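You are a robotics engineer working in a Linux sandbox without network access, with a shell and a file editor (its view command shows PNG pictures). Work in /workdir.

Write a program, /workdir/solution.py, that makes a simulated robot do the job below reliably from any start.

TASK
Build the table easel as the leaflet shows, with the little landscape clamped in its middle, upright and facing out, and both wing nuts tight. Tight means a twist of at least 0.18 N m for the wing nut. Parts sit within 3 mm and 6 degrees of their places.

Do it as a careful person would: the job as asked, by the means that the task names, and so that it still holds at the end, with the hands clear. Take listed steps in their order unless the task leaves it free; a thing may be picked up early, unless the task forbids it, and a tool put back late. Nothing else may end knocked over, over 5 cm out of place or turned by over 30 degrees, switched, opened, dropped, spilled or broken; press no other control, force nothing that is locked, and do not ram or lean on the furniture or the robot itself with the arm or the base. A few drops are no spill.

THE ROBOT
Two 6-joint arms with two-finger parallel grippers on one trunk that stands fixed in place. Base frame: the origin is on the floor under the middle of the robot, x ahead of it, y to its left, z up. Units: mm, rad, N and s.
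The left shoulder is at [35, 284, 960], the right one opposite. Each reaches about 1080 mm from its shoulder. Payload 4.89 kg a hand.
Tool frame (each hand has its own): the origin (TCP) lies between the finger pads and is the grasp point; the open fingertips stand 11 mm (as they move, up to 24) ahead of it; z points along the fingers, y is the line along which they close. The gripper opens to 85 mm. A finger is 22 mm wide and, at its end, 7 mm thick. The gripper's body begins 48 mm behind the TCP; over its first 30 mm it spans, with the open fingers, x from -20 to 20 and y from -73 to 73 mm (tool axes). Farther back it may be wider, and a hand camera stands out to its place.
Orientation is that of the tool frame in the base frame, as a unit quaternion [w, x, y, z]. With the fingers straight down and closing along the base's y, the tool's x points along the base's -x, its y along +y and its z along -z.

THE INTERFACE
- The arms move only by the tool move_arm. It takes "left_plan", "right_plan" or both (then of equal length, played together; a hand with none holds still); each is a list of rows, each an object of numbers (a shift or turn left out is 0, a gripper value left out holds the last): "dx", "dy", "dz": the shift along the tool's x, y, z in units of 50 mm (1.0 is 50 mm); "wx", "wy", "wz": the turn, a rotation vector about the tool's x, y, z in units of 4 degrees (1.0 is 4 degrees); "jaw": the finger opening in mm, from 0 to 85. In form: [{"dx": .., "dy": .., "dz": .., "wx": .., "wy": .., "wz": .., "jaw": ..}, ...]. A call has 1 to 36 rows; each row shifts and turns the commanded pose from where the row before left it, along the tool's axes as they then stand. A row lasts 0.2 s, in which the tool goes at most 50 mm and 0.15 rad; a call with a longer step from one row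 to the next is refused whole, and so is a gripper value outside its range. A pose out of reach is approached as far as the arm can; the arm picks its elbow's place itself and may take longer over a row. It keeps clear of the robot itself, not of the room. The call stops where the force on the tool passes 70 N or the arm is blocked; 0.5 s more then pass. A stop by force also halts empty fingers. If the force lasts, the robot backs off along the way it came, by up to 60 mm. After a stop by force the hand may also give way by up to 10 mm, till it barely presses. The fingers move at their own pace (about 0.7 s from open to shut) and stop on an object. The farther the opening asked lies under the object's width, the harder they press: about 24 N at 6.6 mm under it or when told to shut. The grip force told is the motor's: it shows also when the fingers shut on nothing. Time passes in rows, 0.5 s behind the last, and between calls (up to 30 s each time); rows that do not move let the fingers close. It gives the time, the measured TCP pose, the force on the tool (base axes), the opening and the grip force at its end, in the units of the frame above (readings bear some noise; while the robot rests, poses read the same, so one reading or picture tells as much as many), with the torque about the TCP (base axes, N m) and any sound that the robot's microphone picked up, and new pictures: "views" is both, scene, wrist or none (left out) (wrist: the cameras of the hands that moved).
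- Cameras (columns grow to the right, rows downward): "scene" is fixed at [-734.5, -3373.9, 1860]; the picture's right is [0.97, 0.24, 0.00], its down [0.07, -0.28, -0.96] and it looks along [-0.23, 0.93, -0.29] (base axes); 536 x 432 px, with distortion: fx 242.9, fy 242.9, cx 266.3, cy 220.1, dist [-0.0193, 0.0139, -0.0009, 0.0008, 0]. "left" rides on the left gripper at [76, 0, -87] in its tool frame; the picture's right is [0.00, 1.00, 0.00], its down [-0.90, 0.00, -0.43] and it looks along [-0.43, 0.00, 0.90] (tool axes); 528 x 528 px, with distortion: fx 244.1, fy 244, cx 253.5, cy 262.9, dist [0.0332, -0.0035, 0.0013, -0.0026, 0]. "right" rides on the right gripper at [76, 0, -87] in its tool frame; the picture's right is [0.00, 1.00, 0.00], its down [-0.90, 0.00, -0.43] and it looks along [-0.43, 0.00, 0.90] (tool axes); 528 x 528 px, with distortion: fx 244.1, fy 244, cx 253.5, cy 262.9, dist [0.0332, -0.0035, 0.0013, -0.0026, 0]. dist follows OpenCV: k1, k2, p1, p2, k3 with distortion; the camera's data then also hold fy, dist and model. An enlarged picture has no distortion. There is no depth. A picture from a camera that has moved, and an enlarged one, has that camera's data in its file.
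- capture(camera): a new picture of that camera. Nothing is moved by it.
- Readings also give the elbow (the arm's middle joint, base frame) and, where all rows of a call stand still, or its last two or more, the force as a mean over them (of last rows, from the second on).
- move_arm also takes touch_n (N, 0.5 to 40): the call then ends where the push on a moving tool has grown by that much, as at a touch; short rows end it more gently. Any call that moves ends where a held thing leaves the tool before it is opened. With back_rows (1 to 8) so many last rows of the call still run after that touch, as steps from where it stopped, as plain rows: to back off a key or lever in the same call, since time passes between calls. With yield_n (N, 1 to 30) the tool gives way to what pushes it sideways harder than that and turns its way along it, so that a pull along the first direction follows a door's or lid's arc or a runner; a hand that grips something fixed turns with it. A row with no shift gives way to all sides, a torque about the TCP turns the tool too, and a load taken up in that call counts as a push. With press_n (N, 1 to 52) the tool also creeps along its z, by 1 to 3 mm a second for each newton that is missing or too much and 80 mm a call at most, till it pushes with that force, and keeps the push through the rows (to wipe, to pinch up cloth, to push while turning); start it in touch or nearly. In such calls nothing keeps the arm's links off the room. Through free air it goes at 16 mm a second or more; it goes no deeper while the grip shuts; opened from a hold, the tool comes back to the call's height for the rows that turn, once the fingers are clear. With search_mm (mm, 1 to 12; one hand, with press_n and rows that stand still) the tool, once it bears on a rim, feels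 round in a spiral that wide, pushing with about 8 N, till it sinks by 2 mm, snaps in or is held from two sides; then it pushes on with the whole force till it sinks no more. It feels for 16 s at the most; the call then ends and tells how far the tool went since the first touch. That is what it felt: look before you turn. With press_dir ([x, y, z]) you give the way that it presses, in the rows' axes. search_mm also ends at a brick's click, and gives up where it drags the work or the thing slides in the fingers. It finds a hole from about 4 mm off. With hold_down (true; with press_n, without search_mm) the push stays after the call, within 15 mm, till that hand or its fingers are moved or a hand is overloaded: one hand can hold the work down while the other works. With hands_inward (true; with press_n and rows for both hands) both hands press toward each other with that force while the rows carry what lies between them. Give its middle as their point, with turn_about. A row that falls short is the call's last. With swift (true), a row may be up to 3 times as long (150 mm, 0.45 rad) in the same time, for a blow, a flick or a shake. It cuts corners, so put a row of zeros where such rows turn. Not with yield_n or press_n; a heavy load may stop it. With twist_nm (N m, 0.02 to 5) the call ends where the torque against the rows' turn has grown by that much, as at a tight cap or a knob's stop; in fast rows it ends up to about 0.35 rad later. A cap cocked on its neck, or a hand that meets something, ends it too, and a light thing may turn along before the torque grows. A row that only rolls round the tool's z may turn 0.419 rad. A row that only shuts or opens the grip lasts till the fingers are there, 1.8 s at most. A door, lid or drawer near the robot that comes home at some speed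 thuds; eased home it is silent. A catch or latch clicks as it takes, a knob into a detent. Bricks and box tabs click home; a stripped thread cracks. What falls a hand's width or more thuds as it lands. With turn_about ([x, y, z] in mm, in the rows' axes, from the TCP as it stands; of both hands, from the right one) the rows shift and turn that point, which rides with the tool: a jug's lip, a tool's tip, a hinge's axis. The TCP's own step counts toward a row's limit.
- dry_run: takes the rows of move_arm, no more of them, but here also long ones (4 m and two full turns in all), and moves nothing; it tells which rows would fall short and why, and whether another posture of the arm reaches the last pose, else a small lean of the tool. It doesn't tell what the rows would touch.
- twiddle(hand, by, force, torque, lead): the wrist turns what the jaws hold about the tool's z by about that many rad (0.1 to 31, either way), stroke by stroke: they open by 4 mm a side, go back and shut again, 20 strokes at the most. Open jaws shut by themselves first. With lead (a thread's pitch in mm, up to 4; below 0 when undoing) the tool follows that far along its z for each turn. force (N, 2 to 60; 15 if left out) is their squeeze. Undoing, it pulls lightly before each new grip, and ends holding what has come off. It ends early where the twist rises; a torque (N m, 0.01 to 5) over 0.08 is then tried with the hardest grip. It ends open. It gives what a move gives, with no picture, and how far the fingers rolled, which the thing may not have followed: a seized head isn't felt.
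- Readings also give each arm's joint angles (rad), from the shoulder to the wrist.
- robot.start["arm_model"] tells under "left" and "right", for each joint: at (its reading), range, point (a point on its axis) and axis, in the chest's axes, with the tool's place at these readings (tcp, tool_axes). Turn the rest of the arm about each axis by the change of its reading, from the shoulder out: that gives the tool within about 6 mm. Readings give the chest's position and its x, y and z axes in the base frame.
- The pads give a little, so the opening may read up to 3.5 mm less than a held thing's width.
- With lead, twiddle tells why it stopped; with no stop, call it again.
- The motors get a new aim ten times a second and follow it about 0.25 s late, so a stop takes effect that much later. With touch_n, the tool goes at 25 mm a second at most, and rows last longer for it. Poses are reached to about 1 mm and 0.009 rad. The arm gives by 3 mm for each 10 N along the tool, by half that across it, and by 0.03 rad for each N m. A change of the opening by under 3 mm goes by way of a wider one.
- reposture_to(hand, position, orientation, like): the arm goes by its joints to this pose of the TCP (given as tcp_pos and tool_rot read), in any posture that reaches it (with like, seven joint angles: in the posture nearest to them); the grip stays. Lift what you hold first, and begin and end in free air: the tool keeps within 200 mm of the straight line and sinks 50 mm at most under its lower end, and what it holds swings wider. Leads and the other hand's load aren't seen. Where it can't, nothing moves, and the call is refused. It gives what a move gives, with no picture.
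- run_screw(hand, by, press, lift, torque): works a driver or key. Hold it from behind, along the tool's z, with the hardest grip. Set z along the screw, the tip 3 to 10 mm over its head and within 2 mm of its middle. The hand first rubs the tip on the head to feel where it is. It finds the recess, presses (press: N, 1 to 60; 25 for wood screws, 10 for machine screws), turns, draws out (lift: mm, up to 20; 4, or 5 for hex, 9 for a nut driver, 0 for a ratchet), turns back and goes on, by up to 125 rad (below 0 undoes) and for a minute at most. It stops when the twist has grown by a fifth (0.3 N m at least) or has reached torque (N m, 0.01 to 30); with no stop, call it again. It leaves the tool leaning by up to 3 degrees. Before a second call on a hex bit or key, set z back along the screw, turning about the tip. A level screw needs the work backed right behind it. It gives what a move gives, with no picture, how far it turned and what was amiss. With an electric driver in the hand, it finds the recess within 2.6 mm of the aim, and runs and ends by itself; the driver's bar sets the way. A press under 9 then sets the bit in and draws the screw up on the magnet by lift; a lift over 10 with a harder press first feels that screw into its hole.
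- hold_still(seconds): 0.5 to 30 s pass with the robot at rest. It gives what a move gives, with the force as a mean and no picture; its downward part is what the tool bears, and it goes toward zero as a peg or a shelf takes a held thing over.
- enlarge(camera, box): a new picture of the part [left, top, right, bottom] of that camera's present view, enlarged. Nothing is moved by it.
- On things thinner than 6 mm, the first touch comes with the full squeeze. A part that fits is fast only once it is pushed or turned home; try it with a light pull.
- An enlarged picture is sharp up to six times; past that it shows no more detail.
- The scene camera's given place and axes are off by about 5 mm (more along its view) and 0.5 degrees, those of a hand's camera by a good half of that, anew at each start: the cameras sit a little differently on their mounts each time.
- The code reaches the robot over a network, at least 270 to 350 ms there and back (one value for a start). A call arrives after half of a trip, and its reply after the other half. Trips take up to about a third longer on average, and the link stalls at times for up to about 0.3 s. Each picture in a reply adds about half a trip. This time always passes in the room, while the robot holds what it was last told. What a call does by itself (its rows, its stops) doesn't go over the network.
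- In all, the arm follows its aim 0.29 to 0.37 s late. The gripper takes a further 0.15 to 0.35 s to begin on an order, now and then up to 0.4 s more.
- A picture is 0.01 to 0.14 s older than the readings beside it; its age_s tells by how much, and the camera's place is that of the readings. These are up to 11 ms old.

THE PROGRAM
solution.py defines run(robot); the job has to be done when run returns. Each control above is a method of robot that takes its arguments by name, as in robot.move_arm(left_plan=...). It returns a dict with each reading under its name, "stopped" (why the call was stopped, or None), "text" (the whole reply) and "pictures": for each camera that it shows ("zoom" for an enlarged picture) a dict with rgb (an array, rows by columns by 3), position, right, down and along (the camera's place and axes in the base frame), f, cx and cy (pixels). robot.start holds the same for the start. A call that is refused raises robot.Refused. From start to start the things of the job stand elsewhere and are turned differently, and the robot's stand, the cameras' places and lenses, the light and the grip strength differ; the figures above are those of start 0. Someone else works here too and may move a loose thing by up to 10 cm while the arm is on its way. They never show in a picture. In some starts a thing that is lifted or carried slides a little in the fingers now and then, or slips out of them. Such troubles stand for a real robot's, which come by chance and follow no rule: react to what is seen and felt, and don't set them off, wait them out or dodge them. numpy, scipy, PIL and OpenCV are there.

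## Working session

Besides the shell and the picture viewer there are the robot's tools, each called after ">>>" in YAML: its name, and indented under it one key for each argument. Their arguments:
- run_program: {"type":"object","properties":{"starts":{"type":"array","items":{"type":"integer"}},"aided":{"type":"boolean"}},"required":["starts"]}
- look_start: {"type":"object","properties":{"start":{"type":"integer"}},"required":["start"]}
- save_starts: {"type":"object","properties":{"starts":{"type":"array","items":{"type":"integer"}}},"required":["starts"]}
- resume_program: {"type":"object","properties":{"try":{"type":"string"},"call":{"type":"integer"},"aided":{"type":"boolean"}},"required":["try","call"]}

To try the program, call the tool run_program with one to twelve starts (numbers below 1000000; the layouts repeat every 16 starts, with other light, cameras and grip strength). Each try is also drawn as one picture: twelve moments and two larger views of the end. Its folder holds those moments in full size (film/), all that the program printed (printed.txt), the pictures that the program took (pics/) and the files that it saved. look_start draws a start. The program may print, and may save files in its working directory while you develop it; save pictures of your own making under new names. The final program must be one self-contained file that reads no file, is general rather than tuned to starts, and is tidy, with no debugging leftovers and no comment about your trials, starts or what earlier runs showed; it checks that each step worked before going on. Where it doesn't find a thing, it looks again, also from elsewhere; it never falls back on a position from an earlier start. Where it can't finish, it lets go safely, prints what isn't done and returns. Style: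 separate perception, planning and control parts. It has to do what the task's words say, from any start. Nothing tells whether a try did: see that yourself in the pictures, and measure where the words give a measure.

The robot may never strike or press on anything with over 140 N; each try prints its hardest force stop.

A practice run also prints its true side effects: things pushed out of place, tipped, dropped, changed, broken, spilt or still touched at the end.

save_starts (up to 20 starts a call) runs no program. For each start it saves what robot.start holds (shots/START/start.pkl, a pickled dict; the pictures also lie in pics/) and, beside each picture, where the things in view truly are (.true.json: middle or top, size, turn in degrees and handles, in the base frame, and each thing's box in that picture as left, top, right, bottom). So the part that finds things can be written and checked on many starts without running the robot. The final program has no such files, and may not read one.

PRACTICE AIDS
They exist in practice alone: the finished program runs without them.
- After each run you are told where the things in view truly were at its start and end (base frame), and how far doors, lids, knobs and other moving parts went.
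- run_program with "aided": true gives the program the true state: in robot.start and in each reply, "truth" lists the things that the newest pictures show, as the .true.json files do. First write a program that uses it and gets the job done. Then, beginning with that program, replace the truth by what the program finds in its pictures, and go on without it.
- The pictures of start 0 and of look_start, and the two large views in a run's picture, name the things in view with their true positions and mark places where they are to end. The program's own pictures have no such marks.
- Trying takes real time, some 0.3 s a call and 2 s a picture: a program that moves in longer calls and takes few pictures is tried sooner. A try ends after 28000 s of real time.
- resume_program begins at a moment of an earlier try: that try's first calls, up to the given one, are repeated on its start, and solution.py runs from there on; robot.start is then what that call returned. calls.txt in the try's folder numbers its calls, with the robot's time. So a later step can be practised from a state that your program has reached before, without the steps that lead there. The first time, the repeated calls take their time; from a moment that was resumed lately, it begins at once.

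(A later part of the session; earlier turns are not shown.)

View /workdir/runs/054_start1027/film.png

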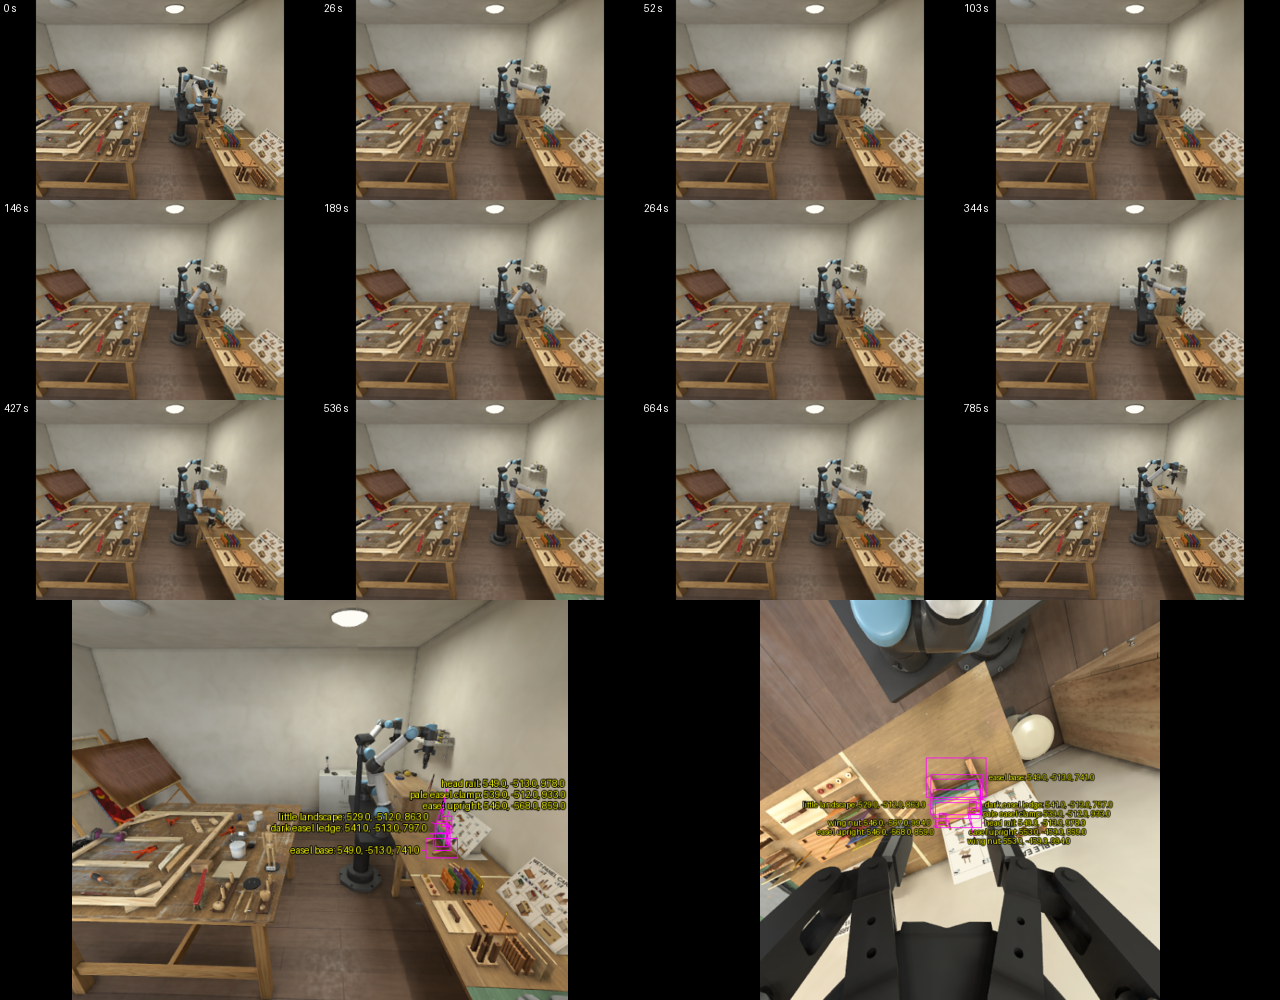

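```bash
cd /workdir; for f in dev/e11.py dev/e12.py dev/e13.py dev/e14.py dev/e15.py dev/tip.py; do echo "#### $f"; cat $f; done; cat dev/hook.py; cat dev/lib.py
```

```text
#### dev/e11.py
# lay the canvas flat on a free place
b.looker.survey(); b.scene.face_out(); sc = b.scene
for kind in ('upright', 'ledge'):
    while sc.open_seats(kind): b.mount(kind)
th = sc.canvas
def truth(): return [{k: t[k] for k in ('centre', 'yaw', 'tilt')} for t in robot.truth if t['name'] == 'little landscape']
sgn = 1 if int(abs(b.rig.centre[0])) % 2 else -1
flat = resting('canvas', turn('x', 90 * sgn))
hinge = shift(0, -8 * sgn, 0)
lean_by = lambda a: hinge @ turn('x', a * sgn) @ inv(hinge)
best = None
for c in b.chooser.picks(th, GRIPS['canvas']):
    places = b.chooser.free_places(th, flat, 80)
    places.sort(key=lambda p: -min(sc.gaps(carried(p[None], shape_spheres(th.shape)), [th, 'table']).min(), 40) + max(sc.overhang(apply(p, th.shape.corners)).max(), 0) / 2)
    for p in places:
        stand = p @ inv(lean_by(90)); goal = raised(stand @ lean_by(28), 3) @ c.grip.pose
        q = c.planner.arm.solve(goal)
        if q is not None and c.planner.clearance(q, hand_spheres(70), [th], other_aside=True)[0] > 12: best = c, goal, p; break
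    if best: break
c, goal, p = best; pl, hand = c.planner, c.planner.hand
if not hand.calibrated: b.looker.calibrate(pl)
for _ in range(3):
    if b.approach(th, c): break
b.grasp(th, hand, c.grip); hand.line(raised(hand.aim, 40), 8.0)
b.rig.go(pl, raised(goal, 30)); hand.line(goal, 6.0); hand.load = None
hand.grip(70); hand.line(hand.aim @ shift(z=-60), 10.0)
th.pose = p
vs = b.looker.look_over(pl, apply(p, (0, 0, 65)), 3)
log('RESULT', truth(), apply(p, (0, 0, 65)), heading(p), sgn, 'call', robot.n); print(truth(), robot.n)
#### dev/e12.py
G = dict(globals()); exec(open('/workdir/dev/tip.py').read(), G); tipping, options = G['tipping'], G['options']
sc = b.scene; th = sc.canvas
def truth(hand):
    hand.picture(); return [t for t in robot.truth if t['name'] == 'little landscape'][0]
def show(hand, tag):
    t = truth(hand); log('RESULT', tag, t['centre'], t['yaw'], t['tilt'], t['foot_top_z'], 'F', hand.force, 'gap', hand.opening); return t
t = truth(b.rig.planners[0].hand) if 1 else None
for S, press, rigid in CFG['tries']:
    th.pose = shift(*t['centre'][:2], sc.table) @ turn('z', t['yaw']) @ resting('canvas', turn('x', 90))
    ops = [o for o in options(b, th.pose, rigid=rigid, s=S) if o[0] < 1e9 and o[1].hand.calibrated]
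    ops.sort(key=lambda o: o[0] + (o[3] > 150) * 5)
    if not ops: print('no option'); break
    _, pl, H, L, k, flip, *_ = ops[0]; hand = pl.hand
    b.rig.go(pl, raised(H @ tipping(L, flip, 0, s=S)[0], 45), S + 6)
    v = [hand.picture(), hand.close_up(th.corners)]
    th.pose = fit_pose(th.shape, th.pose, v, sliding(th.shape, th.pose, 2, 1, 0.5), sc.blockers(th))
    H = G['hinges'](th.pose, sc.table)[k][0]
    ps = [H @ p for p in tipping(L, flip, 0, s=S, rigid=rigid)]
    hand.line(raised(ps[0], 6), 10.0); log('   left', hand.feel(raised(ps[0], -6), 3.0, 1.0))
    show(hand, 'touch L %d' % L)
    hand.follow([hand.aim] * 4, press_n=press); hand.aim = hand.tool
    hand.follow([hand.aim], jaw=S - 4); show(hand, 'shut')
    def rows(poses, **o):
        base = hand.tool @ inv(poses[0]); hand.aim = hand.tool
        hand.follow([base @ p for p in poses[1:]], **o); hand.aim = hand.tool
    for i in range(0, len(ps) - 1, 2):
        rows(through(ps[i:i + 3], 4.0, 2.0), press_n=press); t = show(hand, 'tau %d' % (5 * i + 10))
        if t['tilt'] > 87: break
    hand.line(raised(hand.aim, 60), 6.0); t = show(hand, 'end')
    print(S, press, rigid, L, t['tilt'], t['centre'])
    if t['tilt'] != 90 or t['centre'][2] > 740: break
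#### dev/e13.py
G = dict(globals()); exec(open('/workdir/dev/tip.py').read(), G); tipping, options = G['tipping'], G['options']
sc = b.scene; th = sc.canvas
def truth(hand):
    hand.picture(); return [t for t in robot.truth if t['name'] == 'little landscape'][0]
def show(hand, tag):
    t = truth(hand); log('RESULT', tag, t['centre'], t['yaw'], t['tilt'], t['foot_top_z'], 'F', hand.force, 'gap', hand.opening); return t
t = truth(b.rig.planners[0].hand)
def prepare(S, t, low=3.0):
    th.pose = shift(*t['centre'][:2], sc.table) @ turn('z', t['yaw']) @ resting('canvas', turn('x', 90))
    ops = [o for o in options(b, th.pose, rigid=65, s=S) if o[0] < 1e9 and o[1].hand.calibrated]
    ops.sort(key=lambda o: o[0] + (o[3] > 150) * 5)
    _, pl, H, L, k, flip, *_ = ops[0]; hand = pl.hand
    b.rig.go(pl, raised(H @ tipping(L, flip, 0, s=S)[0], 45), S + 6)
    v = [hand.picture(), hand.close_up(th.corners)]
    th.pose = fit_pose(th.shape, th.pose, v, sliding(th.shape, th.pose, 2, 1, 0.5), sc.blockers(th))
    H = G['hinges'](th.pose, sc.table)[k][0]
    return pl, hand, H, L, flip
pl, hand, H, L, flip = prepare(76, t)
# friction: table, then canvas
for y, z in ((25, 0), (-65, 16)):
    p = H @ shift(0, y, z + 24) @ turn('z', flip) @ POINTING_DOWN
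    hand.line(raised(p, 40)); hand.grip(0); hand.line(raised(p, 6), 10.0); hand.feel(raised(p, -6), 3.0, 1.0); hand.line(raised(hand.aim, -3.5)); log('RESULT pressed', hand.rest(1.0), 'z', hand.tool[2, 3] - p[2, 3])
    for k in range(3):
        hand.line(shift(*(H[:3, 0] * 6)) @ hand.aim, 2.0); f = H[:3, :3].T @ hand.force; log('RESULT slide', z, f, 'mu %.2f' % (np.hypot(*f[:2]) / f[2]))
    hand.line(raised(hand.aim, 40), 8.0); t = show(hand, 'slid')
for S, pre, jaw, push in CFG['tries']:
    pl, hand, H, L, flip = prepare(S, t)
    ps = [H @ p for p in tipping(L, flip, 0, s=S)]
    hand.line(raised(ps[0], 6), 10.0); log('   left', hand.feel(raised(ps[0], -6), 3.0, 1.0))
    hand.line(raised(hand.aim, -pre), 2.0); keep = hand.aim
    hand.follow([hand.aim], jaw=jaw); show(hand, 'shut')
    base = keep @ inv(ps[0]); hand.stopped = None
    for i in range(0, 13, 1):
        hand.line(shift(*(H[:3, 1] * push * min(i + 1, 4))) @ base @ ps[i + 1], 4.0, 1.5); t = show(hand, 'tau %d' % (5 * i + 5))
        if t['tilt'] > 88 and i: break
    hand.line(raised(hand.aim, 60), 6.0); t = show(hand, 'end')
    print(S, pre, jaw, L, t['tilt'], t['centre'])
    if t['tilt'] != 90 or t['centre'][2] > 740: break
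#### dev/e14.py
G = dict(globals()); exec(open('/workdir/dev/tip.py').read(), G); tipping, options = G['tipping'], G['options']
sc = b.scene; th = sc.canvas
def truth(hand):
    hand.picture(); return [t for t in robot.truth if t['name'] == 'little landscape'][0]
def show(hand, tag):
    t = truth(hand); log('RESULT', tag, t['centre'], t['yaw'], t['tilt'], t['foot_top_z'], 'F', hand.force, 'gap', hand.opening); return t
t = truth(b.rig.planners[0].hand)
def prepare(S, t):
    th.pose = shift(*t['centre'][:2], sc.table) @ turn('z', t['yaw']) @ resting('canvas', turn('x', 90))
    ops = [o for o in options(b, th.pose, rigid=60, s=S) if o[0] < 1e9 and o[1].hand.calibrated]
    ops.sort(key=lambda o: o[0] + (o[3] > 150) * CFG.get('long', 5))
    _, pl, H, L, k, flip, *_ = ops[0]; hand = pl.hand
    b.rig.go(pl, raised(H @ tipping(L, flip, 0, s=S)[0], 45), S + 6)
    v = [hand.picture(), hand.close_up(th.corners)]
    th.pose = fit_pose(th.shape, th.pose, v, sliding(th.shape, th.pose, 2, 1, 0.5), sc.blockers(th))
    return pl, hand, G['hinges'](th.pose, sc.table)[k][0], L, flip
for S, pre, pre1, jaw, push, rigid, cut in CFG['tries']:
    pl, hand, H, L, flip = prepare(S, t)
    ps = [H @ p for p in tipping(L, flip, 0, s=S, rigid=rigid)]
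    hand.line(raised(ps[0], 6), 10.0); log('   left', hand.feel(raised(ps[0], -6), 3.0, 1.0))
    base = hand.aim @ inv(ps[0])
    ps = [shift(*(H[:3, 1] * push * min(i / 4, 1))) @ raised(base @ p, -np.interp(5 * i, (20, 90), (pre, pre1))) for i, p in enumerate(ps)]
    hand.line(ps[0], 2.0); hand.follow([hand.aim], jaw=jaw); show(hand, 'shut')
    marks = [0] + cut + [18]
    for i, j in zip(marks, marks[1:]):
        hand.follow(through(ps[i:j + 1], 14.0, 5.1)[1:]); t = show(hand, 'tau %d' % (5 * j))
        if t['tilt'] > 88: break
    hand.line(raised(hand.aim, 8), 2.0); hand.line(raised(hand.aim, 70), 10.0); t = show(hand, 'end')
    print(S, pre, jaw, L, t['tilt'], t['centre'])
    if t['tilt'] != 90 or t['centre'][2] > 740: break
#### dev/e15.py
b.looker.survey(); b.scene.face_out()
for kind in ORDER[:2]:
    while b.scene.open_seats(kind): b.mount(kind)
def rec(planner):
    hand = planner.hand; thing, hand.load = hand.load, None
    hand.grip(hand.hold.opening); near = (hand.tool @ hand.held)[:3, 3]; n0 = robot.n
    V = b.looker.look_over(planner, np.r_[near[:2], b.scene.table], 2); n1 = robot.n
    t = [t for t in robot.truth if t['name'] == 'little landscape']
    W = b.looker.look_over(planner, np.array(t[0]['centre']) if t else b.scene.base.middle, 3)
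    t = t or [t for t in robot.truth if t['name'] == 'little landscape']
    log('RESULT', dict(near=near.tolist(), n0=n0, n1=n1, n2=robot.n, side=hand.side, opening=hand.opening, truth=t and t[0])); print(t and [t[0][k] for k in ('centre', 'yaw', 'tilt', 'foot_top_z')])
    pickle.dump(dict(near=near, side=hand.side, opening=hand.opening, truth=t and t[0], first=[v.lens for v in V], more=[v.lens for v in W]), open('drop.pkl', 'wb'))
    raise StopIteration
b.recover = rec
try: b.mount('canvas')
except StopIteration: pass
#### dev/tip.py
def hinges(pose, table):
    """frames on the table at each edge of a flat canvas; y points away from the canvas"""
    mid = apply(pose, (0, 0, 65)); out = []
    for k in range(4):
        L = 129.5 if k % 2 == 0 else 179.4
        out.append((shift(mid[0], mid[1], table) @ turn('z', heading(pose) + 90 * k) @ shift(0, L / 2, 0), L, k))
    return out
def tipping(L, flip, off, tilt=0, s=76, low=3.0, rigid=65, phi=None):
    phi = phi or math.degrees(math.asin((16 - low) / s))
    contact = np.array([off, -L, low])
    t0 = shift(*contact) @ turn('x', phi) @ shift(0, s / 2, fingertip_reach(s)) @ turn('z', flip) @ POINTING_DOWN
    poses = [turn('x', -a) @ t0 for a in np.arange(0, rigid + 1, 5)]
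    c = apply(turn('x', -rigid), contact)
    return poses + [shift(*(apply(turn('x', -a), contact) - c)) @ poses[-1] for a in np.arange(rigid + 5, 91, 5)]
def options(b, pose, **kw):
    sc = b.scene; out = []
    for (H, L, k), flip, off, pl in itertools.product(hinges(pose, sc.table), (0, 180), (0,), b.rig.planners):
        ps = [H @ p for p in tipping(L, flip, off, **kw)]
        ps = [raised(ps[0], 45)] + ps + [raised(ps[-1], 60)]
        path = through(ps, 9.0, 4.0); q = pl.arm.trace(path)
        room = pl.clearance(q, hand_spheres(76), [sc.canvas, 'table'], other_aside=True).min() if len(q) else None
        out.append((b.chooser.path_cost(pl, ps, 76, [sc.canvas]), pl, H, L, k, flip, len(q), len(path), room))
    return sorted(out, key=first)


# ---------------- dev hook ----------------
import pickle, json, time, os, traceback
np.set_printoptions(precision=1, suppress=True, linewidth=170)
CFG = json.load(open('/workdir/dev/cfg.json'))
LOG = open('log.txt', 'w')
def log(*a):
    LOG.write(' '.join(map(str, a)) + '\n'); LOG.flush()
class Spy:
    def __init__(self, robot):
        self.r, self.n, self.start, self.Refused, self.truth, self.t = robot, 0, robot.start, robot.Refused, {}, 0
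    def __getattr__(self, name):
        def call(**kw):
            if DROP['at'] is not None and name == 'move_arm':
                key = [k for k in kw if k.endswith('plan')][0]; rows = kw[key]
                if 'touch_n' in kw: DROP['at'] = None
                elif len(rows) >= DROP['at']:
                    at, DROP['at'] = DROP['at'], None; DROP['left'] -= 1; log('DROPPING at row', at)
                    rows = rows[:at + 1]; rows[max(at - 3, 0)]['jaw'] = 23.0
                    call(**{key: rows}); call(**{key: [{}] * 3}); reply = call(**{key: [{'jaw': 0.0}]})
                    return dict(reply, stopped='the held thing left the tool')
                else: DROP['at'] -= len(rows)
            reply = getattr(self.r, name)(**kw); self.n += 1
            side = 'left' if 'left_plan' in kw or kw.get('camera') == 'left' else 'right'
            if name == 'hold_still': side = getattr(self, 'side', 'right')
            self.side = side
            o = {k: (len(v) if k.endswith('plan') else v) for k, v in kw.items()}
            jaws = [r['jaw'] for k, v in kw.items() if k.endswith('plan') for r in v if 'jaw' in r]
            g = lambda k: np.array(reply.get(side + '_' + k, np.nan))
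            self.t = reply.get('t', self.t)
            if name not in ("capture","enlarge"): log(f'  #{self.n} t{self.t:.0f} {name} {o} {jaws or ""} tcp', g('tcp_pos'), 'F', g('ft_force'), 'T', g('ft_torque') * 100, 'gap', g('finger_gap'), (reply['stopped'] or '').replace('the force on the tool changed by as much as was asked; the commanded pose now lies on the row\'s line, as far along as the tool got','TOUCH').replace('the torque grew by the amount asked; the commanded pose is now the measured one','TWIST'), ' '.join(l for l in reply['text'].split('\n') if 'sound' in l.lower() or 'heard' in l.lower()))
            x = {k: v for k, v in reply.items() if k not in self.start and 'allow' not in k and 'mean force' not in k and k not in ('taken', 'truth') and 'as was asked' not in str(v) and 'amount asked' not in str(v) and k != 'heard'}
            if x: log('     EXTRA', x)
            if reply.get('truth'): self.truth = reply['truth']
            return reply
        return call
DROP = dict(at=None, left=CFG.get('drops', 0))
SPY = None; BUILDER = None
if CFG.get('until'): ORDER = ORDER[:ORDER.index(CFG['until']) + 1]
NAMES = {'base': 'easel base', 'upright': 'easel upright', 'ledge': 'dark easel ledge', 'canvas': 'little landscape', 'clamp': 'pale easel clamp', 'rail': 'head rail', 'nut': 'wing nut', 'leaflet': 'leaflet'}
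def peek(hand, *kinds):
    hand.picture()
    for t in SPY.truth:
        if t['name'] in [NAMES[k] for k in kinds] and (t['name'] != 'wing nut' or np.linalg.norm(t['centre'] - hand.tool[:3, 3]) < 60): log('      truth', t['name'].split()[-1], t['centre'], 'yaw', t['yaw'], 'tilt', t['tilt'], 'foot', t['foot_top_z'][0])
def kind_of(shape): return next(k for k, v in SHAPES.items() if v is shape)
_fit = fit_pose; FITS = []; QUIET = [0]
def fit_pose(shape, guess, views, freedom, blockers=(), search=True):
    pose = _fit(shape, guess, views, freedom, blockers, search)
    if not QUIET[0]:
        k = kind_of(shape); mid = apply(pose, (shape.low + shape.high) / 2)
        T = [t for t in SPY.truth if t['name'] == NAMES.get(k)]
        t = min(T, key=lambda t: np.linalg.norm(t['centre'] - mid)) if T else None
        log(f'    fit {k} moved', pose_twist(inv(guess) @ pose) * [1, 1, 1, 57.3, 57.3, 57.3], 'agree %.2f' % agreement(shape, pose, views, blockers), *(('vs truth', mid - t['centre'], 'yaw %.1f' % ((heading(pose) - t['yaw'] + 90) % 180 - 90), 'tilt %.1f/%s' % (lean(pose), t['tilt'])) if t else ()))
        for i, v in enumerate(views):
            if not hasattr(v, 'im'): v.im = np.asarray(v.lens['rgb'])[..., ::-1].copy(); v.name = 'ov/%03d_%d.jpg' % (SPY.n, i)
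            e = Edges(shape, pose, v, blockers)
            if len(e.points):
                for p, o, s in zip(e.pixels, *e.match(1.5)):
                    cv2.circle(v.im, tuple(np.rint(p * 16).astype(int)), 12, (0, 255, 0) if abs(o) < 1.8 * e.slack and s > .2 else (0, 0, 255), -1, cv2.LINE_AA, 4)
            cv2.imwrite(v.name.replace('/', '_'), v.im)
        if CFG.get('keep'):
            FITS.append(dict(n=SPY.n, kind=k, guess=guess, pose=pose, freedom=freedom, search=search, blockers=[(kind_of(s), p) for s, p in blockers], truth=t,
                             views=[(v.lens, v.mount.given, v.mount.correction, v.mount.table_colour, v.opening) for v in views]))
    return pose
def wrap(cls, name, quiet=False, show=lambda r: ''):
    f = getattr(cls, name)
    def g(*a, **k):
        t0 = time.process_time(); QUIET[0] += quiet
        if not quiet and QUIET[0] == 0: log(f'> {name}', *[x.kind for x in a if isinstance(x, Thing)], *[x for x in a if isinstance(x, str)])
        try: r = f(*a, **k)
        finally: QUIET[0] -= quiet
        if quiet and QUIET[0] == 0: log(f'< {name} cpu {time.process_time() - t0:.0f}', show(r))
        return r
    setattr(cls, name, g)
def show_carry(r):
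    thing, c = r
    return c and f'{thing.kind} {c.planner.hand.side} cost {c.cost:.1f} slant {pose_slant(thing.pose @ c.grip.tip @ c.grip.pose):.0f} open {c.grip.opening} lean {lean(thing.pose):.0f} ' + ('RELAY %s lean %.0f' % (c.goal[:3, 3], lean(c.goal)) if c.seat is None else '')
wrap(Looker, 'find_base', True); wrap(Looker, 'calibrate', True); wrap(Scene, 'find', True, lambda r: [t.kind for t in r]); wrap(Chooser, 'next_carry', True, show_carry)
for n, f in list(vars(Builder).items()):
    if callable(f) and n not in ('__init__', 'carrier', 'build', 'fetch', 'advance'): wrap(Builder, n)
wrap(Scene, 'suspects', True, lambda r: [(round(float(l), 2), apply(p, (0, 0, 0)), round(lean(p))) for l, p in r[:3]]); wrap(Scene, 'turn_canvas', True, str); wrap(Looker, 'relocate'); wrap(Looker, 'relocate_easel')
_vinit = View.__init__
def vinit(self, picture, mount, opening): _vinit(self, picture, mount, opening); self.opening = opening
View.__init__ = vinit
def save_state(b):
    sc = b.scene
    st = dict(scene={k: getattr(sc, k) for k in ('headroom', 'table', 'clutter', 'patch', 'holder_empty', 'wall')}, things=[{k: v for k, v in vars(t).items() if k != 'shape'} for t in sc.things], centre=b.rig.centre,
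              parked=[b.rig.planners.index(p) for p in b.rig.parked],
              hands=[dict(hand={k: (v and tuple(v) if k == 'hold' else v) for k, v in vars(p.hand).items() if k not in ('robot', 'arm', 'mount', 'load')}, mount=vars(p.hand.mount), load=p.hand.load and sc.things.index(p.hand.load)) for p in b.rig.planners],
              start={k: v for k, v in SPY.start.items()})
    try: pickle.dump(st, open('state_%d.pkl' % SPY.n, 'wb')); log('STATE', SPY.n)
    except Exception as e: log('NOSTATE', e)
def load_state(robot, f):
    st = pickle.load(open(f, 'rb')); now = robot.start; robot.start = st['start']; b = Builder(robot); sc = b.scene
    vars(sc).update(st['scene']); b.rig.centre = st['centre']; b.rig.parked = [b.rig.planners[i] for i in st['parked']]
    for t, d in zip(sc.things, st['things']): vars(t).update(d)
    for p, d in zip(b.rig.planners, st['hands']):
        vars(p.hand).update(d['hand']); p.hand.hold = p.hand.hold and Grip(*p.hand.hold); 't' in now and p.hand.take_readings(now); vars(p.hand.mount).update(d['mount']); p.hand.load = None if d['load'] is None else sc.things[d['load']]
    robot.n = int(f.split('_')[-1][:-4]); b.looker.survey = lambda: None; sc.face_out = lambda: None
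    return b
_mount = Builder.mount
def mount(self, *a):
    save_state(self); return _mount(self, *a)
Builder.mount = mount
def after(cls, name, fn):
    f = getattr(cls, name)
    def g(*a, **k):
        r = f(*a, **k); fn(r, *a); return r
    setattr(cls, name, g)
after(Looker, 'fit_mounted', lambda r, s, hand, part: (log('   OFF', part.kind, r), [log('      truth', t['name'].split()[-1], t['centre'], 'yaw', t['yaw'], 'tilt', t['tilt'], 'foot', t['foot_top_z'][0]) for t in SPY.truth if t['name'] in (NAMES['base'], NAMES[part.kind])]))
after(Wrench, 'draw_tight', lambda r, s: log('   TWIST %.2f height %.1f' % (r, s.height)))
after(Scene, 'put', lambda r, s, th, pose: QUIET[0] and log('    put', th.kind, th.middle, 'yaw %.0f lean %.0f' % (heading(pose), lean(pose))))
RND = np.random.default_rng()
def arm_drop(r, s, thing, hand, grip):
    if thing.kind == 'canvas' and DROP['left'] > 0 and hand.hold.width > 0:
        u = RND.random(); DROP['at'] = int(RND.integers(5, 7) if u < 0.25 else RND.integers(12, 20) if u < 0.65 else RND.integers(20, 34))
after(Builder, 'grasp', arm_drop)
if CFG.get('bias'):
    _sight = Builder.sight; BIAS = RND.choice([-1, 1], 2) * CFG['bias']
    def sight(self, planner, seat):
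        goal = _sight(self, planner, seat)
        if planner.hand.load.kind != 'canvas': return goal
        log('BIAS', BIAS); return goal @ shift(y=BIAS[0]) @ turn('z', BIAS[1])
    Builder.sight = sight
_rec = Builder.recover
def recover(self, planner):
    peek(planner.hand, planner.hand.load.kind); return _rec(self, planner)
Builder.recover = recover
_print = print
def print(*a):
    log('PRINT', *a); _print(*a)
_run = run
def run(robot):
    global SPY, Builder
    SPY = Spy(robot); t0 = time.time()
    b = load_state(SPY, CFG['state']) if CFG.get('state') else Builder(SPY)
    try:
        if CFG.get('script'): exec(open(CFG['script']).read(), dict(globals(), b=b, robot=SPY))
        else: Builder = lambda robot: b; _run(SPY)
    except Exception: log(traceback.format_exc()[-900:]); print(traceback.format_exc().split('\n')[-2])
    save_state(b)
    if FITS: pickle.dump(FITS, open('fits.pkl', 'wb'))
    print('calls', SPY.n, 'cpu', round(time.process_time()), 'real', round(time.time() - t0))
import sys, glob, json, pickle, time
sys.path.insert(0,'/workdir/dev')
from mont import mont
for f in sorted(glob.glob('/workdir/src/*.py')): exec(compile(open(f).read(),f,'exec'))
np.set_printoptions(precision=2,suppress=True,linewidth=160)
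def truth_of(s):
    th={}
    for c in ['left','right','scene']:
        for t in json.load(open(f'/workdir/shots/{s%16}/pics/000_{c}.true.json'))['things']: th[(t['name'],tuple(t['centre']))]=t
    return list(th.values())
def draw(shape,pose,view,blockers=(),im=None):
    im=np.asarray(view.lens['rgb'])[...,::-1].copy() if im is None else im
    e=Edges(shape,pose,view,blockers)
    if len(e.points)==0: return im
    o,s=e.match(1.5)
    for p,oo,ss in zip(e.pixels,o,s):
        cv2.circle(im,tuple(np.rint(p*16).astype(int)),14,(0,255,0) if abs(oo)<1.8*e.slack and ss>.2 else (0,0,255),-1,cv2.LINE_AA,4)
    return im
def load_survey(s):
    d=pickle.load(open(f'/workdir/data/s{s}.pkl','rb')); st=d['start']; side=d['main']
    m=Mount(pose_from_axes(st['arm_model'][side]['tool_axes'],st[side+'_tcp_pos']),st['pictures'][side])
    return d,m,[View(p,m,85) for p in d['wide']],[View(p,m,85) for p in d['zoom']]
def load_fits(run):
    F=pickle.load(open(f'/workdir/runs/{run}/fits.pkl','rb')); cache={}
    for f in F:
        vs=[]
        for lens,given,corr,col,op in f['views']:
            if id(lens) not in cache:
                m=Mount.__new__(Mount); m.given,m.correction,m.table_colour,m.lens=given,corr,col,lens
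                cache[id(lens)]=View(lens,m,op)
            vs.append(cache[id(lens)])
        f['views']=vs; f['shape']=SHAPES[f['kind']]; f['blockers']=[(SHAPES[k],p) for k,p in f['blockers']]
    return F
class FakeRobot: pass
def offline_state(f):
    st = pickle.load(open(f, 'rb')); robot=FakeRobot(); robot.start = st['start']; b = Builder(robot); sc = b.scene
    vars(sc).update(st['scene']); b.rig.centre = st['centre']; b.rig.parked = [b.rig.planners[i] for i in st['parked']]
    for t, d in zip(sc.things, st['things']): vars(t).update(d)
    for p, d in zip(b.rig.planners, st['hands']):
        vars(p.hand).update(d['hand']); p.hand.hold = Grip(*p.hand.hold) if isinstance(p.hand.hold,tuple) else None; vars(p.hand.mount).update(d['mount']); p.hand.load = None if d['load'] is None else sc.things[d['load']]
    return b
from PIL import Image
def run_views(run, b, lo=1, hi=10**6, zoom=False):
    out=[]
    for f in sorted(glob.glob(f'/workdir/runs/{run}/pics/*.png')):
        n,cam=f.split('/')[-1][:-4].split('_')[:2]
        if not lo<=int(n)<=hi or cam not in ('left','right'): continue
        j=json.load(open(f[:-4]+'.json')); j['rgb']=np.array(Image.open(f).convert('RGB'))
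        hand=b.rig.planners[cam=='right'].hand
        j={**hand.mount.lens, **j}
        v=View(j,hand.mount,85); v.n=int(n); out.append(v)
    return out
def pics_by_call(run):
    calls=[int(l.split()[0]) for l in open(f'/workdir/runs/{run}/calls.txt') if l.split() and l.split()[-1] in ('capture','enlarge')]
    fs=[f for f in sorted(glob.glob(f'/workdir/runs/{run}/pics/*.png'),key=lambda f:int(f.split('/')[-1].split('_')[0])) if not f.split('/')[-1].startswith('000')]
    return dict(zip(calls,fs[-len(calls):])) if len(fs)>=len(calls) else dict(zip(calls[-len(fs):],fs))
def view_of(f,hand,opening):
    j=json.load(open(f[:-4]+'.json')); j['rgb']=np.array(Image.open(f).convert('RGB'))
    return View(j if 'zoom' in f else {**hand.mount.lens,**j},hand.mount,opening)
def last_state(run): return sorted(glob.glob(f'/workdir/runs/{run}/state_*.pkl'),key=lambda f:int(f.split('_')[-1][:-4]))[-1]
def replay_survey(run, find=True):
    """Builder + wide views of a run's survey, from its saved pictures."""
    s=int(run.split('start')[1]); robot=FakeRobot(); robot.start=pickle.load(open(f'/workdir/shots/{s%16}/start.pkl','rb'))
    for c in ('left','right'):
        j=json.load(open(f'/workdir/runs/{run}/pics/000_{c}.json')); robot.start['pictures'][c].update({k:j[k] for k in ('f','fy','cx','cy','dist') if k in j})
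    b=Builder(robot); sc=b.scene; pl=b.rig.surveyor(); P=list(pics_by_call(run).items())
    iz=[i for i,(n,f) in enumerate(P) if 'zoom' in f]; z=[iz[0]]
    while len(z)<5 and z[-1]+2 in iz: z.append(z[-1]+2)
    V=lambda i:view_of(P[i][1],pl.hand,85)
    views=[V(i) for i in range(z[0]-1)]; level=table_height(views[:2],b.rig.centre-280*UP); centre=np.r_[b.rig.centre[:2],level]
    pl.hand.mount.table_colour=None
    b.looker.find_base(views,centre)
    b.looker.look_around_base=lambda p:([V(i-1) for i in z],[V(i) for i in z])
    views+=b.looker.calibrate(pl); sc.table=sc.base.pose[2,3]
    more=[V(i) for i in range(z[-1]+1,iz[len(z)])]
    if find: sc.find([t for t in sc.things if t is not sc.holder and t.kind!='nut'],views,centre,560)
    return b,views,more,centre
def drops(pattern='043'):
    for f in sorted(glob.glob(f'/workdir/runs/{pattern}*/drop.pkl')):
        run=f.split('/')[-2]; d=pickle.load(open(f,'rb')); b=offline_state(last_state(run)); hand=b.rig.planners[d['side']=='right'].hand
        yield run,b,d,[View(l,hand.mount,d['opening']) for l in d['first']],[View(l,hand.mount,d['opening']) for l in d['more']]
def grid(ims,cols,size):
    ims=[cv2.resize(i,(size,size),interpolation=cv2.INTER_AREA) for i in ims]; ims+=[0*ims[0]]*(-len(ims)%cols)
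    cv2.imwrite('/workdir/pics/t.png',np.vstack([np.hstack(ims[i:i+cols]) for i in range(0,len(ims),cols)]))
```

```bash
cd /workdir; cat src/d_scene.py src/i_nuts.py
```

```text
# ======================================================================================
# Perception, part 3: what is known of the things on the table.
# ======================================================================================

class Thing:
    """A part or other thing; its pose is None while it is lost or in a hand."""

    def __init__(self, kind):
        self.kind, self.shape = kind, SHAPES[kind]
        self.pose = None
        self.seat = None
        self.rest = RESTS[kind][0]

    @property
    def corners(self):
        return apply(self.pose, self.shape.corners)

    @property
    def middle(self):
        return (self.corners.min(axis=0) + self.corners.max(axis=0)) / 2


def upright_frame(shape, pose):
    """In the shape's frame: a frame under its middle with the axes of the robot's base."""
    corners = apply(pose, shape.corners)
    return inv(pose) @ shift(*corners.mean(axis=0)[:2], corners[:, 2].min())


def sliding(shape, pose, distance, angle, height=0.0):
    """The freedom of a thing that may have slid and turned on the table."""
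    return freedom_in(upright_frame(shape, pose), (distance, distance, height), (0, 0, angle))


def best_views(shape, pose, views, blockers, count=4):
    """The views that show most of a shape, largest."""
    def worth(view):
        edges = Edges(shape, pose, view, blockers)
        return np.linalg.norm(edges.pull, axis=1).sum()
    return sorted(views, key=worth, reverse=True)[:count] if len(views) > count else views


class Scene:
    """The table, the things on it, and the room that they leave."""

    CLUTTER_HEIGHT = 115.0
    LIKE, SURE = 0.62, 0.8    # likenesses that tell a thing, and that it lies flat
    # For some things a colour, the share of it that they should show, and the points on them that show it.
    MARKS = {"upright": (brassy, 0.25, box_corners((-1, 1), (-1, 1), (250, 256, 262))),
             "nut": (brassy, 0.25, np.vstack([circle((0, 0, 10.8), 5.5, 6), box_corners((-13, 13), (0,), (12, 15))])),
             "canvas": (painted, 0.25, box_corners((-60, -20, 20, 60), (-8.2,), (40, 70, 100))),
             "leaflet": (papery, 0.7, np.array([(x, 0.53 * z - 96, z) for x in range(-190, 200, 38)
                                                for z in (15, 90, 165, 240)]))}
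    SKY = box_corners(range(-70, 71, 20), (-8.2,), (80, 106, 112))

    def __init__(self, headroom, elbowroom):
        self.headroom = headroom    # the height under which all counts as taken until the table is surveyed
        self.elbowroom = elbowroom  # and how far an arm may reach until the leaflet has shown where the wall is
        self.table = None
        self.clutter = self.patch = self.wall = None
        self.shunned = []           # points of the table where a part could not be put down
        self.holder_empty = False
        kinds = "base canvas holder leaflet ledge clamp rail upright upright nut nut".split()
        self.things = [Thing(kind) for kind in kinds]
        self.base, self.canvas, self.holder, self.leaflet = self.things[:4]

    def of_kind(self, kind):
        return [thing for thing in self.things if thing.kind == kind]

    def placed(self, but=()):
        return [thing for thing in self.things if thing.pose is not None and thing not in but]

    def easel(self):
        return [self.base] + [thing for thing in self.things if thing.seat is not None]

    def move_easel(self, pose):
        """Note a new pose of the base; the mounted parts go along."""
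        motion = pose @ inv(self.base.pose)
        for part in self.easel():
            part.pose = motion @ part.pose

    def face_out(self):
        """The base is the same both ways round: call the side toward the robot and away from the leaflet its front."""
        if self.base.pose[:2, 1] @ (self.leaflet.pose[:2, 1] + unit(self.base.pose[:2, 3])) < 0:
            self.base.pose = self.base.pose @ turn("z", 180)

    def open_seats(self, kind):
        taken = [thing.seat[:3, 3] for thing in self.of_kind(kind) if thing.seat is not None]
        return [seat for seat in SEATS[kind] if not any(np.allclose(seat[:3, 3], spot) for spot in taken)]

    def seat_pose(self, kind, seat, spot):
        """Where a seat is, going by the parts that bear it, and of the two studs by that nearer to the spot."""
        if kind == "upright":
            return self.base.pose @ seat
        if kind == "canvas":
            ledge = self.of_kind("ledge")[0]
            pose = ledge.pose @ inv(ledge.seat) @ seat
            return pose @ shift(x=-(inv(self.base.pose) @ pose)[0, 3])
        if kind == "nut":
            holes = apply(self.of_kind("rail")[0].pose, box_corners((-POST_X, POST_X), (0,), (RAIL_TOP,)))
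            pose = self.base.pose @ seat
            pose[:2, 3] = min(holes, key=lambda hole: np.linalg.norm(hole - pose[:3, 3]))[:2]
            return pose
        posts = sorted(self.of_kind("upright"), key=lambda post: post.seat[0, 3])
        tips = [apply(post.pose, (0, 0, STUD_TIP)) for post in posts]
        across = self.of_kind("clamp")[0].pose[:3, 0] if kind == "rail" else tips[1] - tips[0]
        frame = shift(*np.mean(tips, axis=0)) @ turn("z", math.atan2(across[1], across[0]) / DEG) @ shift(z=-STUD_Z)
        if kind == "rail":
            near = np.argmin([np.linalg.norm(tip - spot) for tip in tips])
            frame[:3, 3] += tips[near] - apply(frame, (posts[near].seat[0, 3], 0, STUD_Z))
        return frame @ seat

    def blockers(self, *but):
        return [(thing.shape, thing.pose) for thing in self.placed(but)]

    def gaps(self, spheres, ignore=()):
        """Each sphere's clearance."""
        points = spheres[..., :3].reshape(-1, 3)
        gaps = points[:, 2] - (self.table if self.clutter is not None else self.headroom)
        if "table" in ignore:
            gaps += 1000
        for thing in self.placed(ignore):
            local = apply(inv(thing.pose), points)
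            near = (np.maximum(thing.shape.low - local, local - thing.shape.high) < 90).all(axis=1)
            for solid in thing.shape.solids if near.any() else ():
                gaps[near] = np.minimum(gaps[near], solid.clearance(local[near]))
        if self.wall is not None:
            gaps = np.minimum(gaps, self.wall_gaps(points))
        if self.clutter is not None:
            above = points[:, 2] - self.table - self.CLUTTER_HEIGHT
            low = above < 90
            beside = self.clutter.query(points[low, :2], distance_upper_bound=90)[0]
            gaps[low] = np.minimum(gaps[low], np.hypot(np.maximum(above[low], 0), beside) - 2)
        return gaps.reshape(spheres.shape[:-1]) - spheres[..., 3]

    def wall_gaps(self, points):
        """Clearance from the wall, and from the shelves and cupboards that may line it on either side of the work."""
        x, y, z = apply(inv(self.wall), points).T
        shelves, cupboards = -150 - y, np.maximum(-370 - y, z - 350)
        return np.minimum(110 - y, np.maximum(630 - np.abs(x), np.minimum(shelves, cupboards)))

    def mark_ground(self):
        """Note the patch of the table that the things have shown to be there, and the wall behind the leaflet.

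        The long things lie roughly square to that wall.
        """
        long_things = self.placed(self.of_kind("nut") + [self.holder])
        headings = np.array([heading(inv(self.leaflet.pose) @ thing.pose) for thing in long_things])
        square = np.angle(np.exp(4j * DEG * headings).sum(), deg=True) / 4
        self.wall = self.leaflet.pose @ turn("z", square)
        corners = np.vstack([thing.corners for thing in self.placed([self.leaflet])])[:, :2]
        self.patch = ConvexHull(corners).equations

    def overhang(self, points):
        """How far each point lies outside the patch."""
        return (points[..., :2] @ self.patch[:, :2].T + self.patch[:, 2]).max(axis=-1)

    def supports(self, thing, poses):
        """At which of these poses the middle half of a thing lies over the patch."""
        core = (thing.shape.corners + thing.shape.corners.mean(axis=0)) / 2
        return self.overhang(np.einsum("nij,kj->nki", poses[:, :3, :3], core) + poses[:, None, :3, 3]).max(axis=1) < 0

    def patch_points(self):
        points = Ground(self.base.middle, 500, 22.0).level(self.table).reshape(-1, 3)
        return points[self.overhang(points) < -10]

    def spots(self, thing):
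        """Points of the patch with some room around them for a thing."""
        points = self.patch_points()
        for spot in self.shunned:
            points = points[np.linalg.norm(points - spot, axis=1) > 70]
        return points[self.gaps(np.c_[points + 10 * UP, 0 * points[:, 0]], [thing, "table"]) > 20]

    def map_clutter(self, views):
        ground = Ground(self.base.middle, 640, 4.0)
        patches = vivid_patches(views, ground, self.table, self.blockers())
        self.clutter = cKDTree(np.vstack([patches, ground.xy[0, 0] - 1e4]))

    def is_taken(self, thing, pose):
        """Whether the thing, at this pose, would lie in another."""
        points = apply(pose, thing.shape.points[::5] * 0.8 + thing.shape.corners.mean(axis=0) * 0.2)
        inside = np.zeros(len(points), bool)
        for other in self.placed([thing, self.holder]):
            for solid in other.shape.solids:
                inside |= solid.clearance(apply(inv(other.pose), points)) < 2.0
        return inside.mean() > (0.4 if thing.kind in ("nut", "canvas") else 0.12)

    def likeness(self, thing, pose, views):
        """How well the views bear out the thing at a pose, from 0 to 1: by its edges, and its colour if it tells."""
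        blockers = self.blockers(thing)
        score = agreement(thing.shape, pose, best_views(thing.shape, pose, views, blockers), blockers)
        if thing is self.leaflet:
            score *= 1.2    # its upper edges hardly show against a pale wall
        if thing.kind in self.MARKS:
            colour = self.colouring(thing, pose, views)
            score *= 0.8 if colour is None else 0.5 + 0.5 * colour
        return score

    def colouring(self, thing, pose, views):
        """How well the views show a thing's telling colour at a pose, from 0 to 1. None if it is out of sight."""
        test, full, points = self.MARKS[thing.kind]
        opaque = [(thing.shape, pose)] if thing in (self.canvas, self.leaflet) else []
        share = colour_share(test, pose, points, views, self.blockers(thing) + opaque)
        return share and ramp(share, 0.4 * full, full)

    def turn_canvas(self, views):
        """Set the canvas's pose by its painting: paint in front and sky above. Returns whether that turned it."""
        canvas, pose = self.canvas, self.canvas.pose
        front, back = (self.colouring(canvas, pose @ turn("z", yaw), views) for yaw in (0, 180))
        if (0.3 if back is None else back) > (0.3 if front is None else front):
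            pose = pose @ turn("z", 180)
        inverted = pose @ shift(z=canvas.shape.high[2]) @ turn("y", 180)
        sky, land = (colour_share(bluish, way, self.SKY, views, self.blockers()) for way in (pose, inverted))
        if sky is not None and land is not None and land > sky + 0.03:
            pose = inverted
        if pose is canvas.pose:
            return False
        self.put(canvas, pose)
        canvas.seat = None
        return True

    def places(self, thing, rest, views, centre, radius):
        blockers = self.blockers(thing)
        if thing is self.leaflet:
            return leaflet_places(views, Ground(centre, radius + 100, 4.0), self.table, 6, blockers)
        if thing.kind == "nut":
            places = nut_places(views, Ground(centre, radius), self.table, 7, blockers)
            yaws = (0,) if lean(rest) < 45 else (-30, 0, 30, 150, 180, 210)
            return [place @ turn("z", yaw) for place in places for yaw in yaws]
        yaws = np.arange(0, 360 if thing.kind in ONE_SIDED else 180, 2.5)
        places = outline_places(thing.shape, rest, yaws, views, Ground(centre, radius), self.table, 7)
        return places + [place @ turn("z", 180) for place in places if thing.kind in ONE_SIDED]

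    def fit_resting(self, thing, guess, views):
        """The pose near a guess at which the views show a thing that rests on the table."""
        distance, angle = {"nut": (3, 8), "leaflet": (10, 1.5)}.get(thing.kind, (3, 1.5))
        blockers = self.blockers(thing)
        return fit_pose(thing.shape, guess, best_views(thing.shape, guess, views, blockers),
                        sliding(thing.shape, guess, distance, angle), blockers)

    def rests(self, thing):
        """How a thing may rest unless it has toppled."""
        return [shift(z=HOLDER_FLOOR)] if thing is self.canvas and not self.holder_empty else RESTS[thing.kind]

    def candidates(self, thing, views, centre, radius, rests=None):
        """Poses on the table at which the views may show a thing, as (likeness, pose), best first."""
        guesses = [place @ rest for rest in rests or self.rests(thing)
                   for place in self.places(thing, rest, views, centre, radius)]
        poses = [self.fit_resting(thing, guess, views) for guess in guesses if not self.is_taken(thing, guess)]
        return sorted(((self.likeness(thing, pose, views), pose) for pose in poses), key=first, reverse=True)

    def fit_fallen(self, thing, guess, views):
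        """The pose near a rough guess at which the views show a thing that may lean on another."""
        doubts = {"nut": [(2, 2, 2), (14, 14, 8)], "canvas": [(6, 9, 6), (11, 3, 8)]}
        shifts, turns = np.array(doubts.get(thing.kind, [(10, 4, 5), (4, 4, 3)]))
        blockers = self.blockers(thing)
        views = best_views(thing.shape, guess, views, blockers)
        for loose in (1.0, 0.5, 0.25) if thing is self.canvas else (1.0, 0.5):
            freedom = freedom_in(shift(*thing.shape.corners.mean(axis=0)), loose * shifts, loose * turns)
            guess = fit_pose(thing.shape, guess, views, freedom, blockers)
        return guess

    def fallen_part(self, part, views, centre, radius):
        """Poses at which the views may show a part that has toppled or leans on another, as (likeness, pose)."""
        found = self.candidates(part, views, centre, radius, self.rests(part) + TOPPLED[part.kind])
        if found and found[0][0] < self.SURE:
            poses = [self.fit_fallen(part, pose, views) for _, pose in found[:6]]
            found += [(self.likeness(part, pose, views) - 0.05, pose) for pose in poses if is_propped(part.kind, pose)]
        return found

    def fallen_canvas(self, canvas, views, centre, radius):
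        """The same for the canvas, which is so large that it mostly comes to lie on other things."""
        if not self.holder_empty:
            return self.candidates(canvas, views, centre, radius)
        face_down, _, on_end = TOPPLED["canvas"][1:4]
        found = self.candidates(canvas, views, centre, radius, self.rests(canvas) + [on_end])
        if not found or found[0][0] < self.SURE:
            places = canvas_places(views, Ground(centre, radius + 100, 4.0), self.table, 2, self.blockers(canvas))
            rests = [raised(face_down, 12)] + [resting("canvas", turn("x", tilt)) for tilt in (55, 125)]
            guesses = [pose for _, pose in found[:3]] + [place @ rest for place in places for rest in rests]
            poses = [self.fit_fallen(canvas, guess, views) for guess in guesses]
            poses += [pose @ turn("z", 180) for pose in poses]
            found += [(self.likeness(canvas, pose, views), pose) for pose in poses]
        return found

    def suspects(self, thing, views, centre, radius):
        """The best pose at each place where the views may show a fallen thing, as (likeness, pose), best first."""
        shape, blockers = thing.shape, self.blockers(thing)
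        search = self.fallen_canvas if thing is self.canvas else self.fallen_part
        found = search(thing, views, centre, radius)
        found = sorted((pair for pair in found if not self.is_taken(thing, pair[1])), key=first, reverse=True)
        best = []
        while found:
            middles = np.array([apply(pose, shape.corners.mean(axis=0)) for _, pose in found])
            here = np.linalg.norm(middles - middles[0], axis=1) < 30
            rivals = [pair for pair in itertools.compress(found, here) if pair[0] > found[0][0] - 0.15]
            views_here = best_views(shape, found[0][1], views, blockers)
            best.append(max(rivals, key=lambda pair: evidence(shape, pair[1], views_here, blockers)))
            found = list(itertools.compress(found, ~here))
        return best

    def find(self, things, views, centre, radius):
        """Look for the lost ones of these things. Returns those that are still lost."""
        for kind in dict.fromkeys(thing.kind for thing in things if thing.pose is None):
            lost = [thing for thing in things if thing.kind == kind and thing.pose is None]
            for likeness, pose in self.candidates(lost[0], views, centre, radius):
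                if lost and likeness > self.LIKE and not self.is_taken(lost[0], pose):
                    self.put(lost.pop(0), pose)
        return [thing for thing in things if thing.pose is None]

    def put(self, thing, pose):
        """Note where a loose thing lies. The canvas's holder is under it until it is first taken out."""
        thing.pose = pose
        thing.rest = nearest_rest(thing.kind, pose)
        if thing is self.canvas and not self.holder_empty:
            self.holder.pose = raised(pose, -HOLDER_FLOOR)


# ======================================================================================
# Control, part 3: turning a wing nut onto its stud.
# ======================================================================================

class Wrench:
    """A hand that points straight down over a stud and turns the nut on it by the hub."""

    OPEN = 54.0        # mm, for the fingers to pass round the wings
    CLEAR = 4.0        # mm from the fingertips down to the nut's foot
    CAUGHT = 5.5       # mm from the nut's foot down to the rail, once the thread has caught
    PRESS = 3.0        # mm by which the hand bears down, so that the easel does not turn along
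    RUNNING, TIGHT, ENOUGH = 0.12, 0.24, 0.36    # N m, with room over the 0.18 asked for the noise of the readings

    def __init__(self, hand, seat):
        self.hand, self.seat = hand, seat
        self.axis = seat @ hand.hold.pose    # the tool's pose at the start of its roll, were the nut down
        self.angle, self.height = 0.0, self.CAUGHT

    def roll(self, angle, height, step, jaw=None, **options):
        """Roll to an angle, clockwise from above, and to a height over the axis. Returns whether it got there."""
        hand, centre = self.hand, raised(self.axis, height)
        offset = pose_twist(inv(centre @ turn("z", self.angle)) @ hand.aim)
        poses = [centre @ turn("z", self.angle + (angle - self.angle) * k) @ twist_pose(offset * (1 - k))
                 for k in np.linspace(0, 1, max(1, math.ceil(abs(angle - self.angle) / step)) + 1)]
        done = hand.follow(poses if jaw else poses[1:], jaw, **options)
        midway = (self.angle + angle) / 2
        self.angle = angle if done else midway + (heading(inv(self.axis) @ hand.aim) - midway + 180) % 360 - 180
        return done

    def tap(self):
        """Come down on the stud. Returns the tool's height at the touch."""
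        self.hand.line(raised(self.axis, ENTRY["nut"] + 4))
        self.hand.feel(raised(self.axis, ENTRY["nut"] - 6), 2.0, 1.0)
        return self.hand.tool[2, 3]

    def seek(self, tip):
        """Tap around in a spiral. Returns whether the nut came down lower than it does on the stud's tip."""
        centre = self.axis
        for k in range(1, 13):
            self.hand.line(raised(self.hand.aim, 3.0))
            self.axis = centre @ shift(*apply(turn("z", 137.5 * k), (0.8 * math.sqrt(k), 0, 0)))
            if tip - 3.3 < self.tap() < tip - 0.8:
                return True
        return False

    def catch(self):
        """Start the nut on its thread, feeling around for the stud if need be. Returns whether it has caught."""
        slack = self.hand.rest(1.0)[2]
        tip = self.tap()
        return self.start(slack) or self.seek(tip) and self.start(slack)

    def start(self, slack):
        """Turn the nut on the stud. Returns whether it then holds against a light pull."""
        hand = self.hand
        self.roll(STROKE, hand.tool[2, 3] - self.axis[2, 3] - 2.0, 15.0)
        self.roll(STROKE, hand.tool[2, 3] - self.axis[2, 3] + 3.0, 15.0)
        if slack - hand.rest(1.0)[2] > 2.0:
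            self.roll(STROKE, self.CAUGHT, 15.0)
            return True
        self.roll(STROKE, ENTRY["nut"] + 5, 20.0)
        self.roll(0, ENTRY["nut"] + 5, 20.0)
        return False

    def make_room(self):
        """Near the end of the wrist's roll, go back by half a turn and grip anew."""
        if self.angle > STROKE - 40:
            self.roll(self.angle - 180, self.height, 22.5, self.OPEN)
            if not HUB - 3.5 < self.hand.grip(0.0) < HUB + 8:
                raise Trouble("the nut is not on its stud")

    def run_down(self):
        """Turn on to the end of the roll, slowly near the rail. Returns whether the twist rose on the way."""
        self.make_room()
        start, near = self.angle, self.height < 1.2
        done = self.roll(STROKE, max(self.height - THREAD_PITCH / 2, 0), 8.0 if near else 20.0, twist_nm=0.2)
        self.height = max(self.height - THREAD_PITCH * (self.angle - start) / 360, 0)
        return not done

    def draw_tight(self):
        """Turn on in small steps while the twist grows. Returns the twist at the end."""
        twists = [0.0]
        for _ in range(8):
            self.make_room()
            self.roll(self.angle + 5, self.height - self.PRESS, 2.5)
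            twists.append(self.hand.torque[2])
            if twists[-1] < self.RUNNING or len(twists) > 2 and twists[-1] > self.ENOUGH:
                break
        return np.mean(twists[-2:])

    def tighten(self):
        """Run a nut that has caught down its stud, and draw it tight."""
        self.axis[:3, 3] = self.seat[:3, 3] + (self.CLEAR + fingertip_reach(HUB)) * UP
        if not any(self.run_down() and self.draw_tight() > self.TIGHT for _ in range(26)):
            raise Trouble("the nut does not get tight")
```

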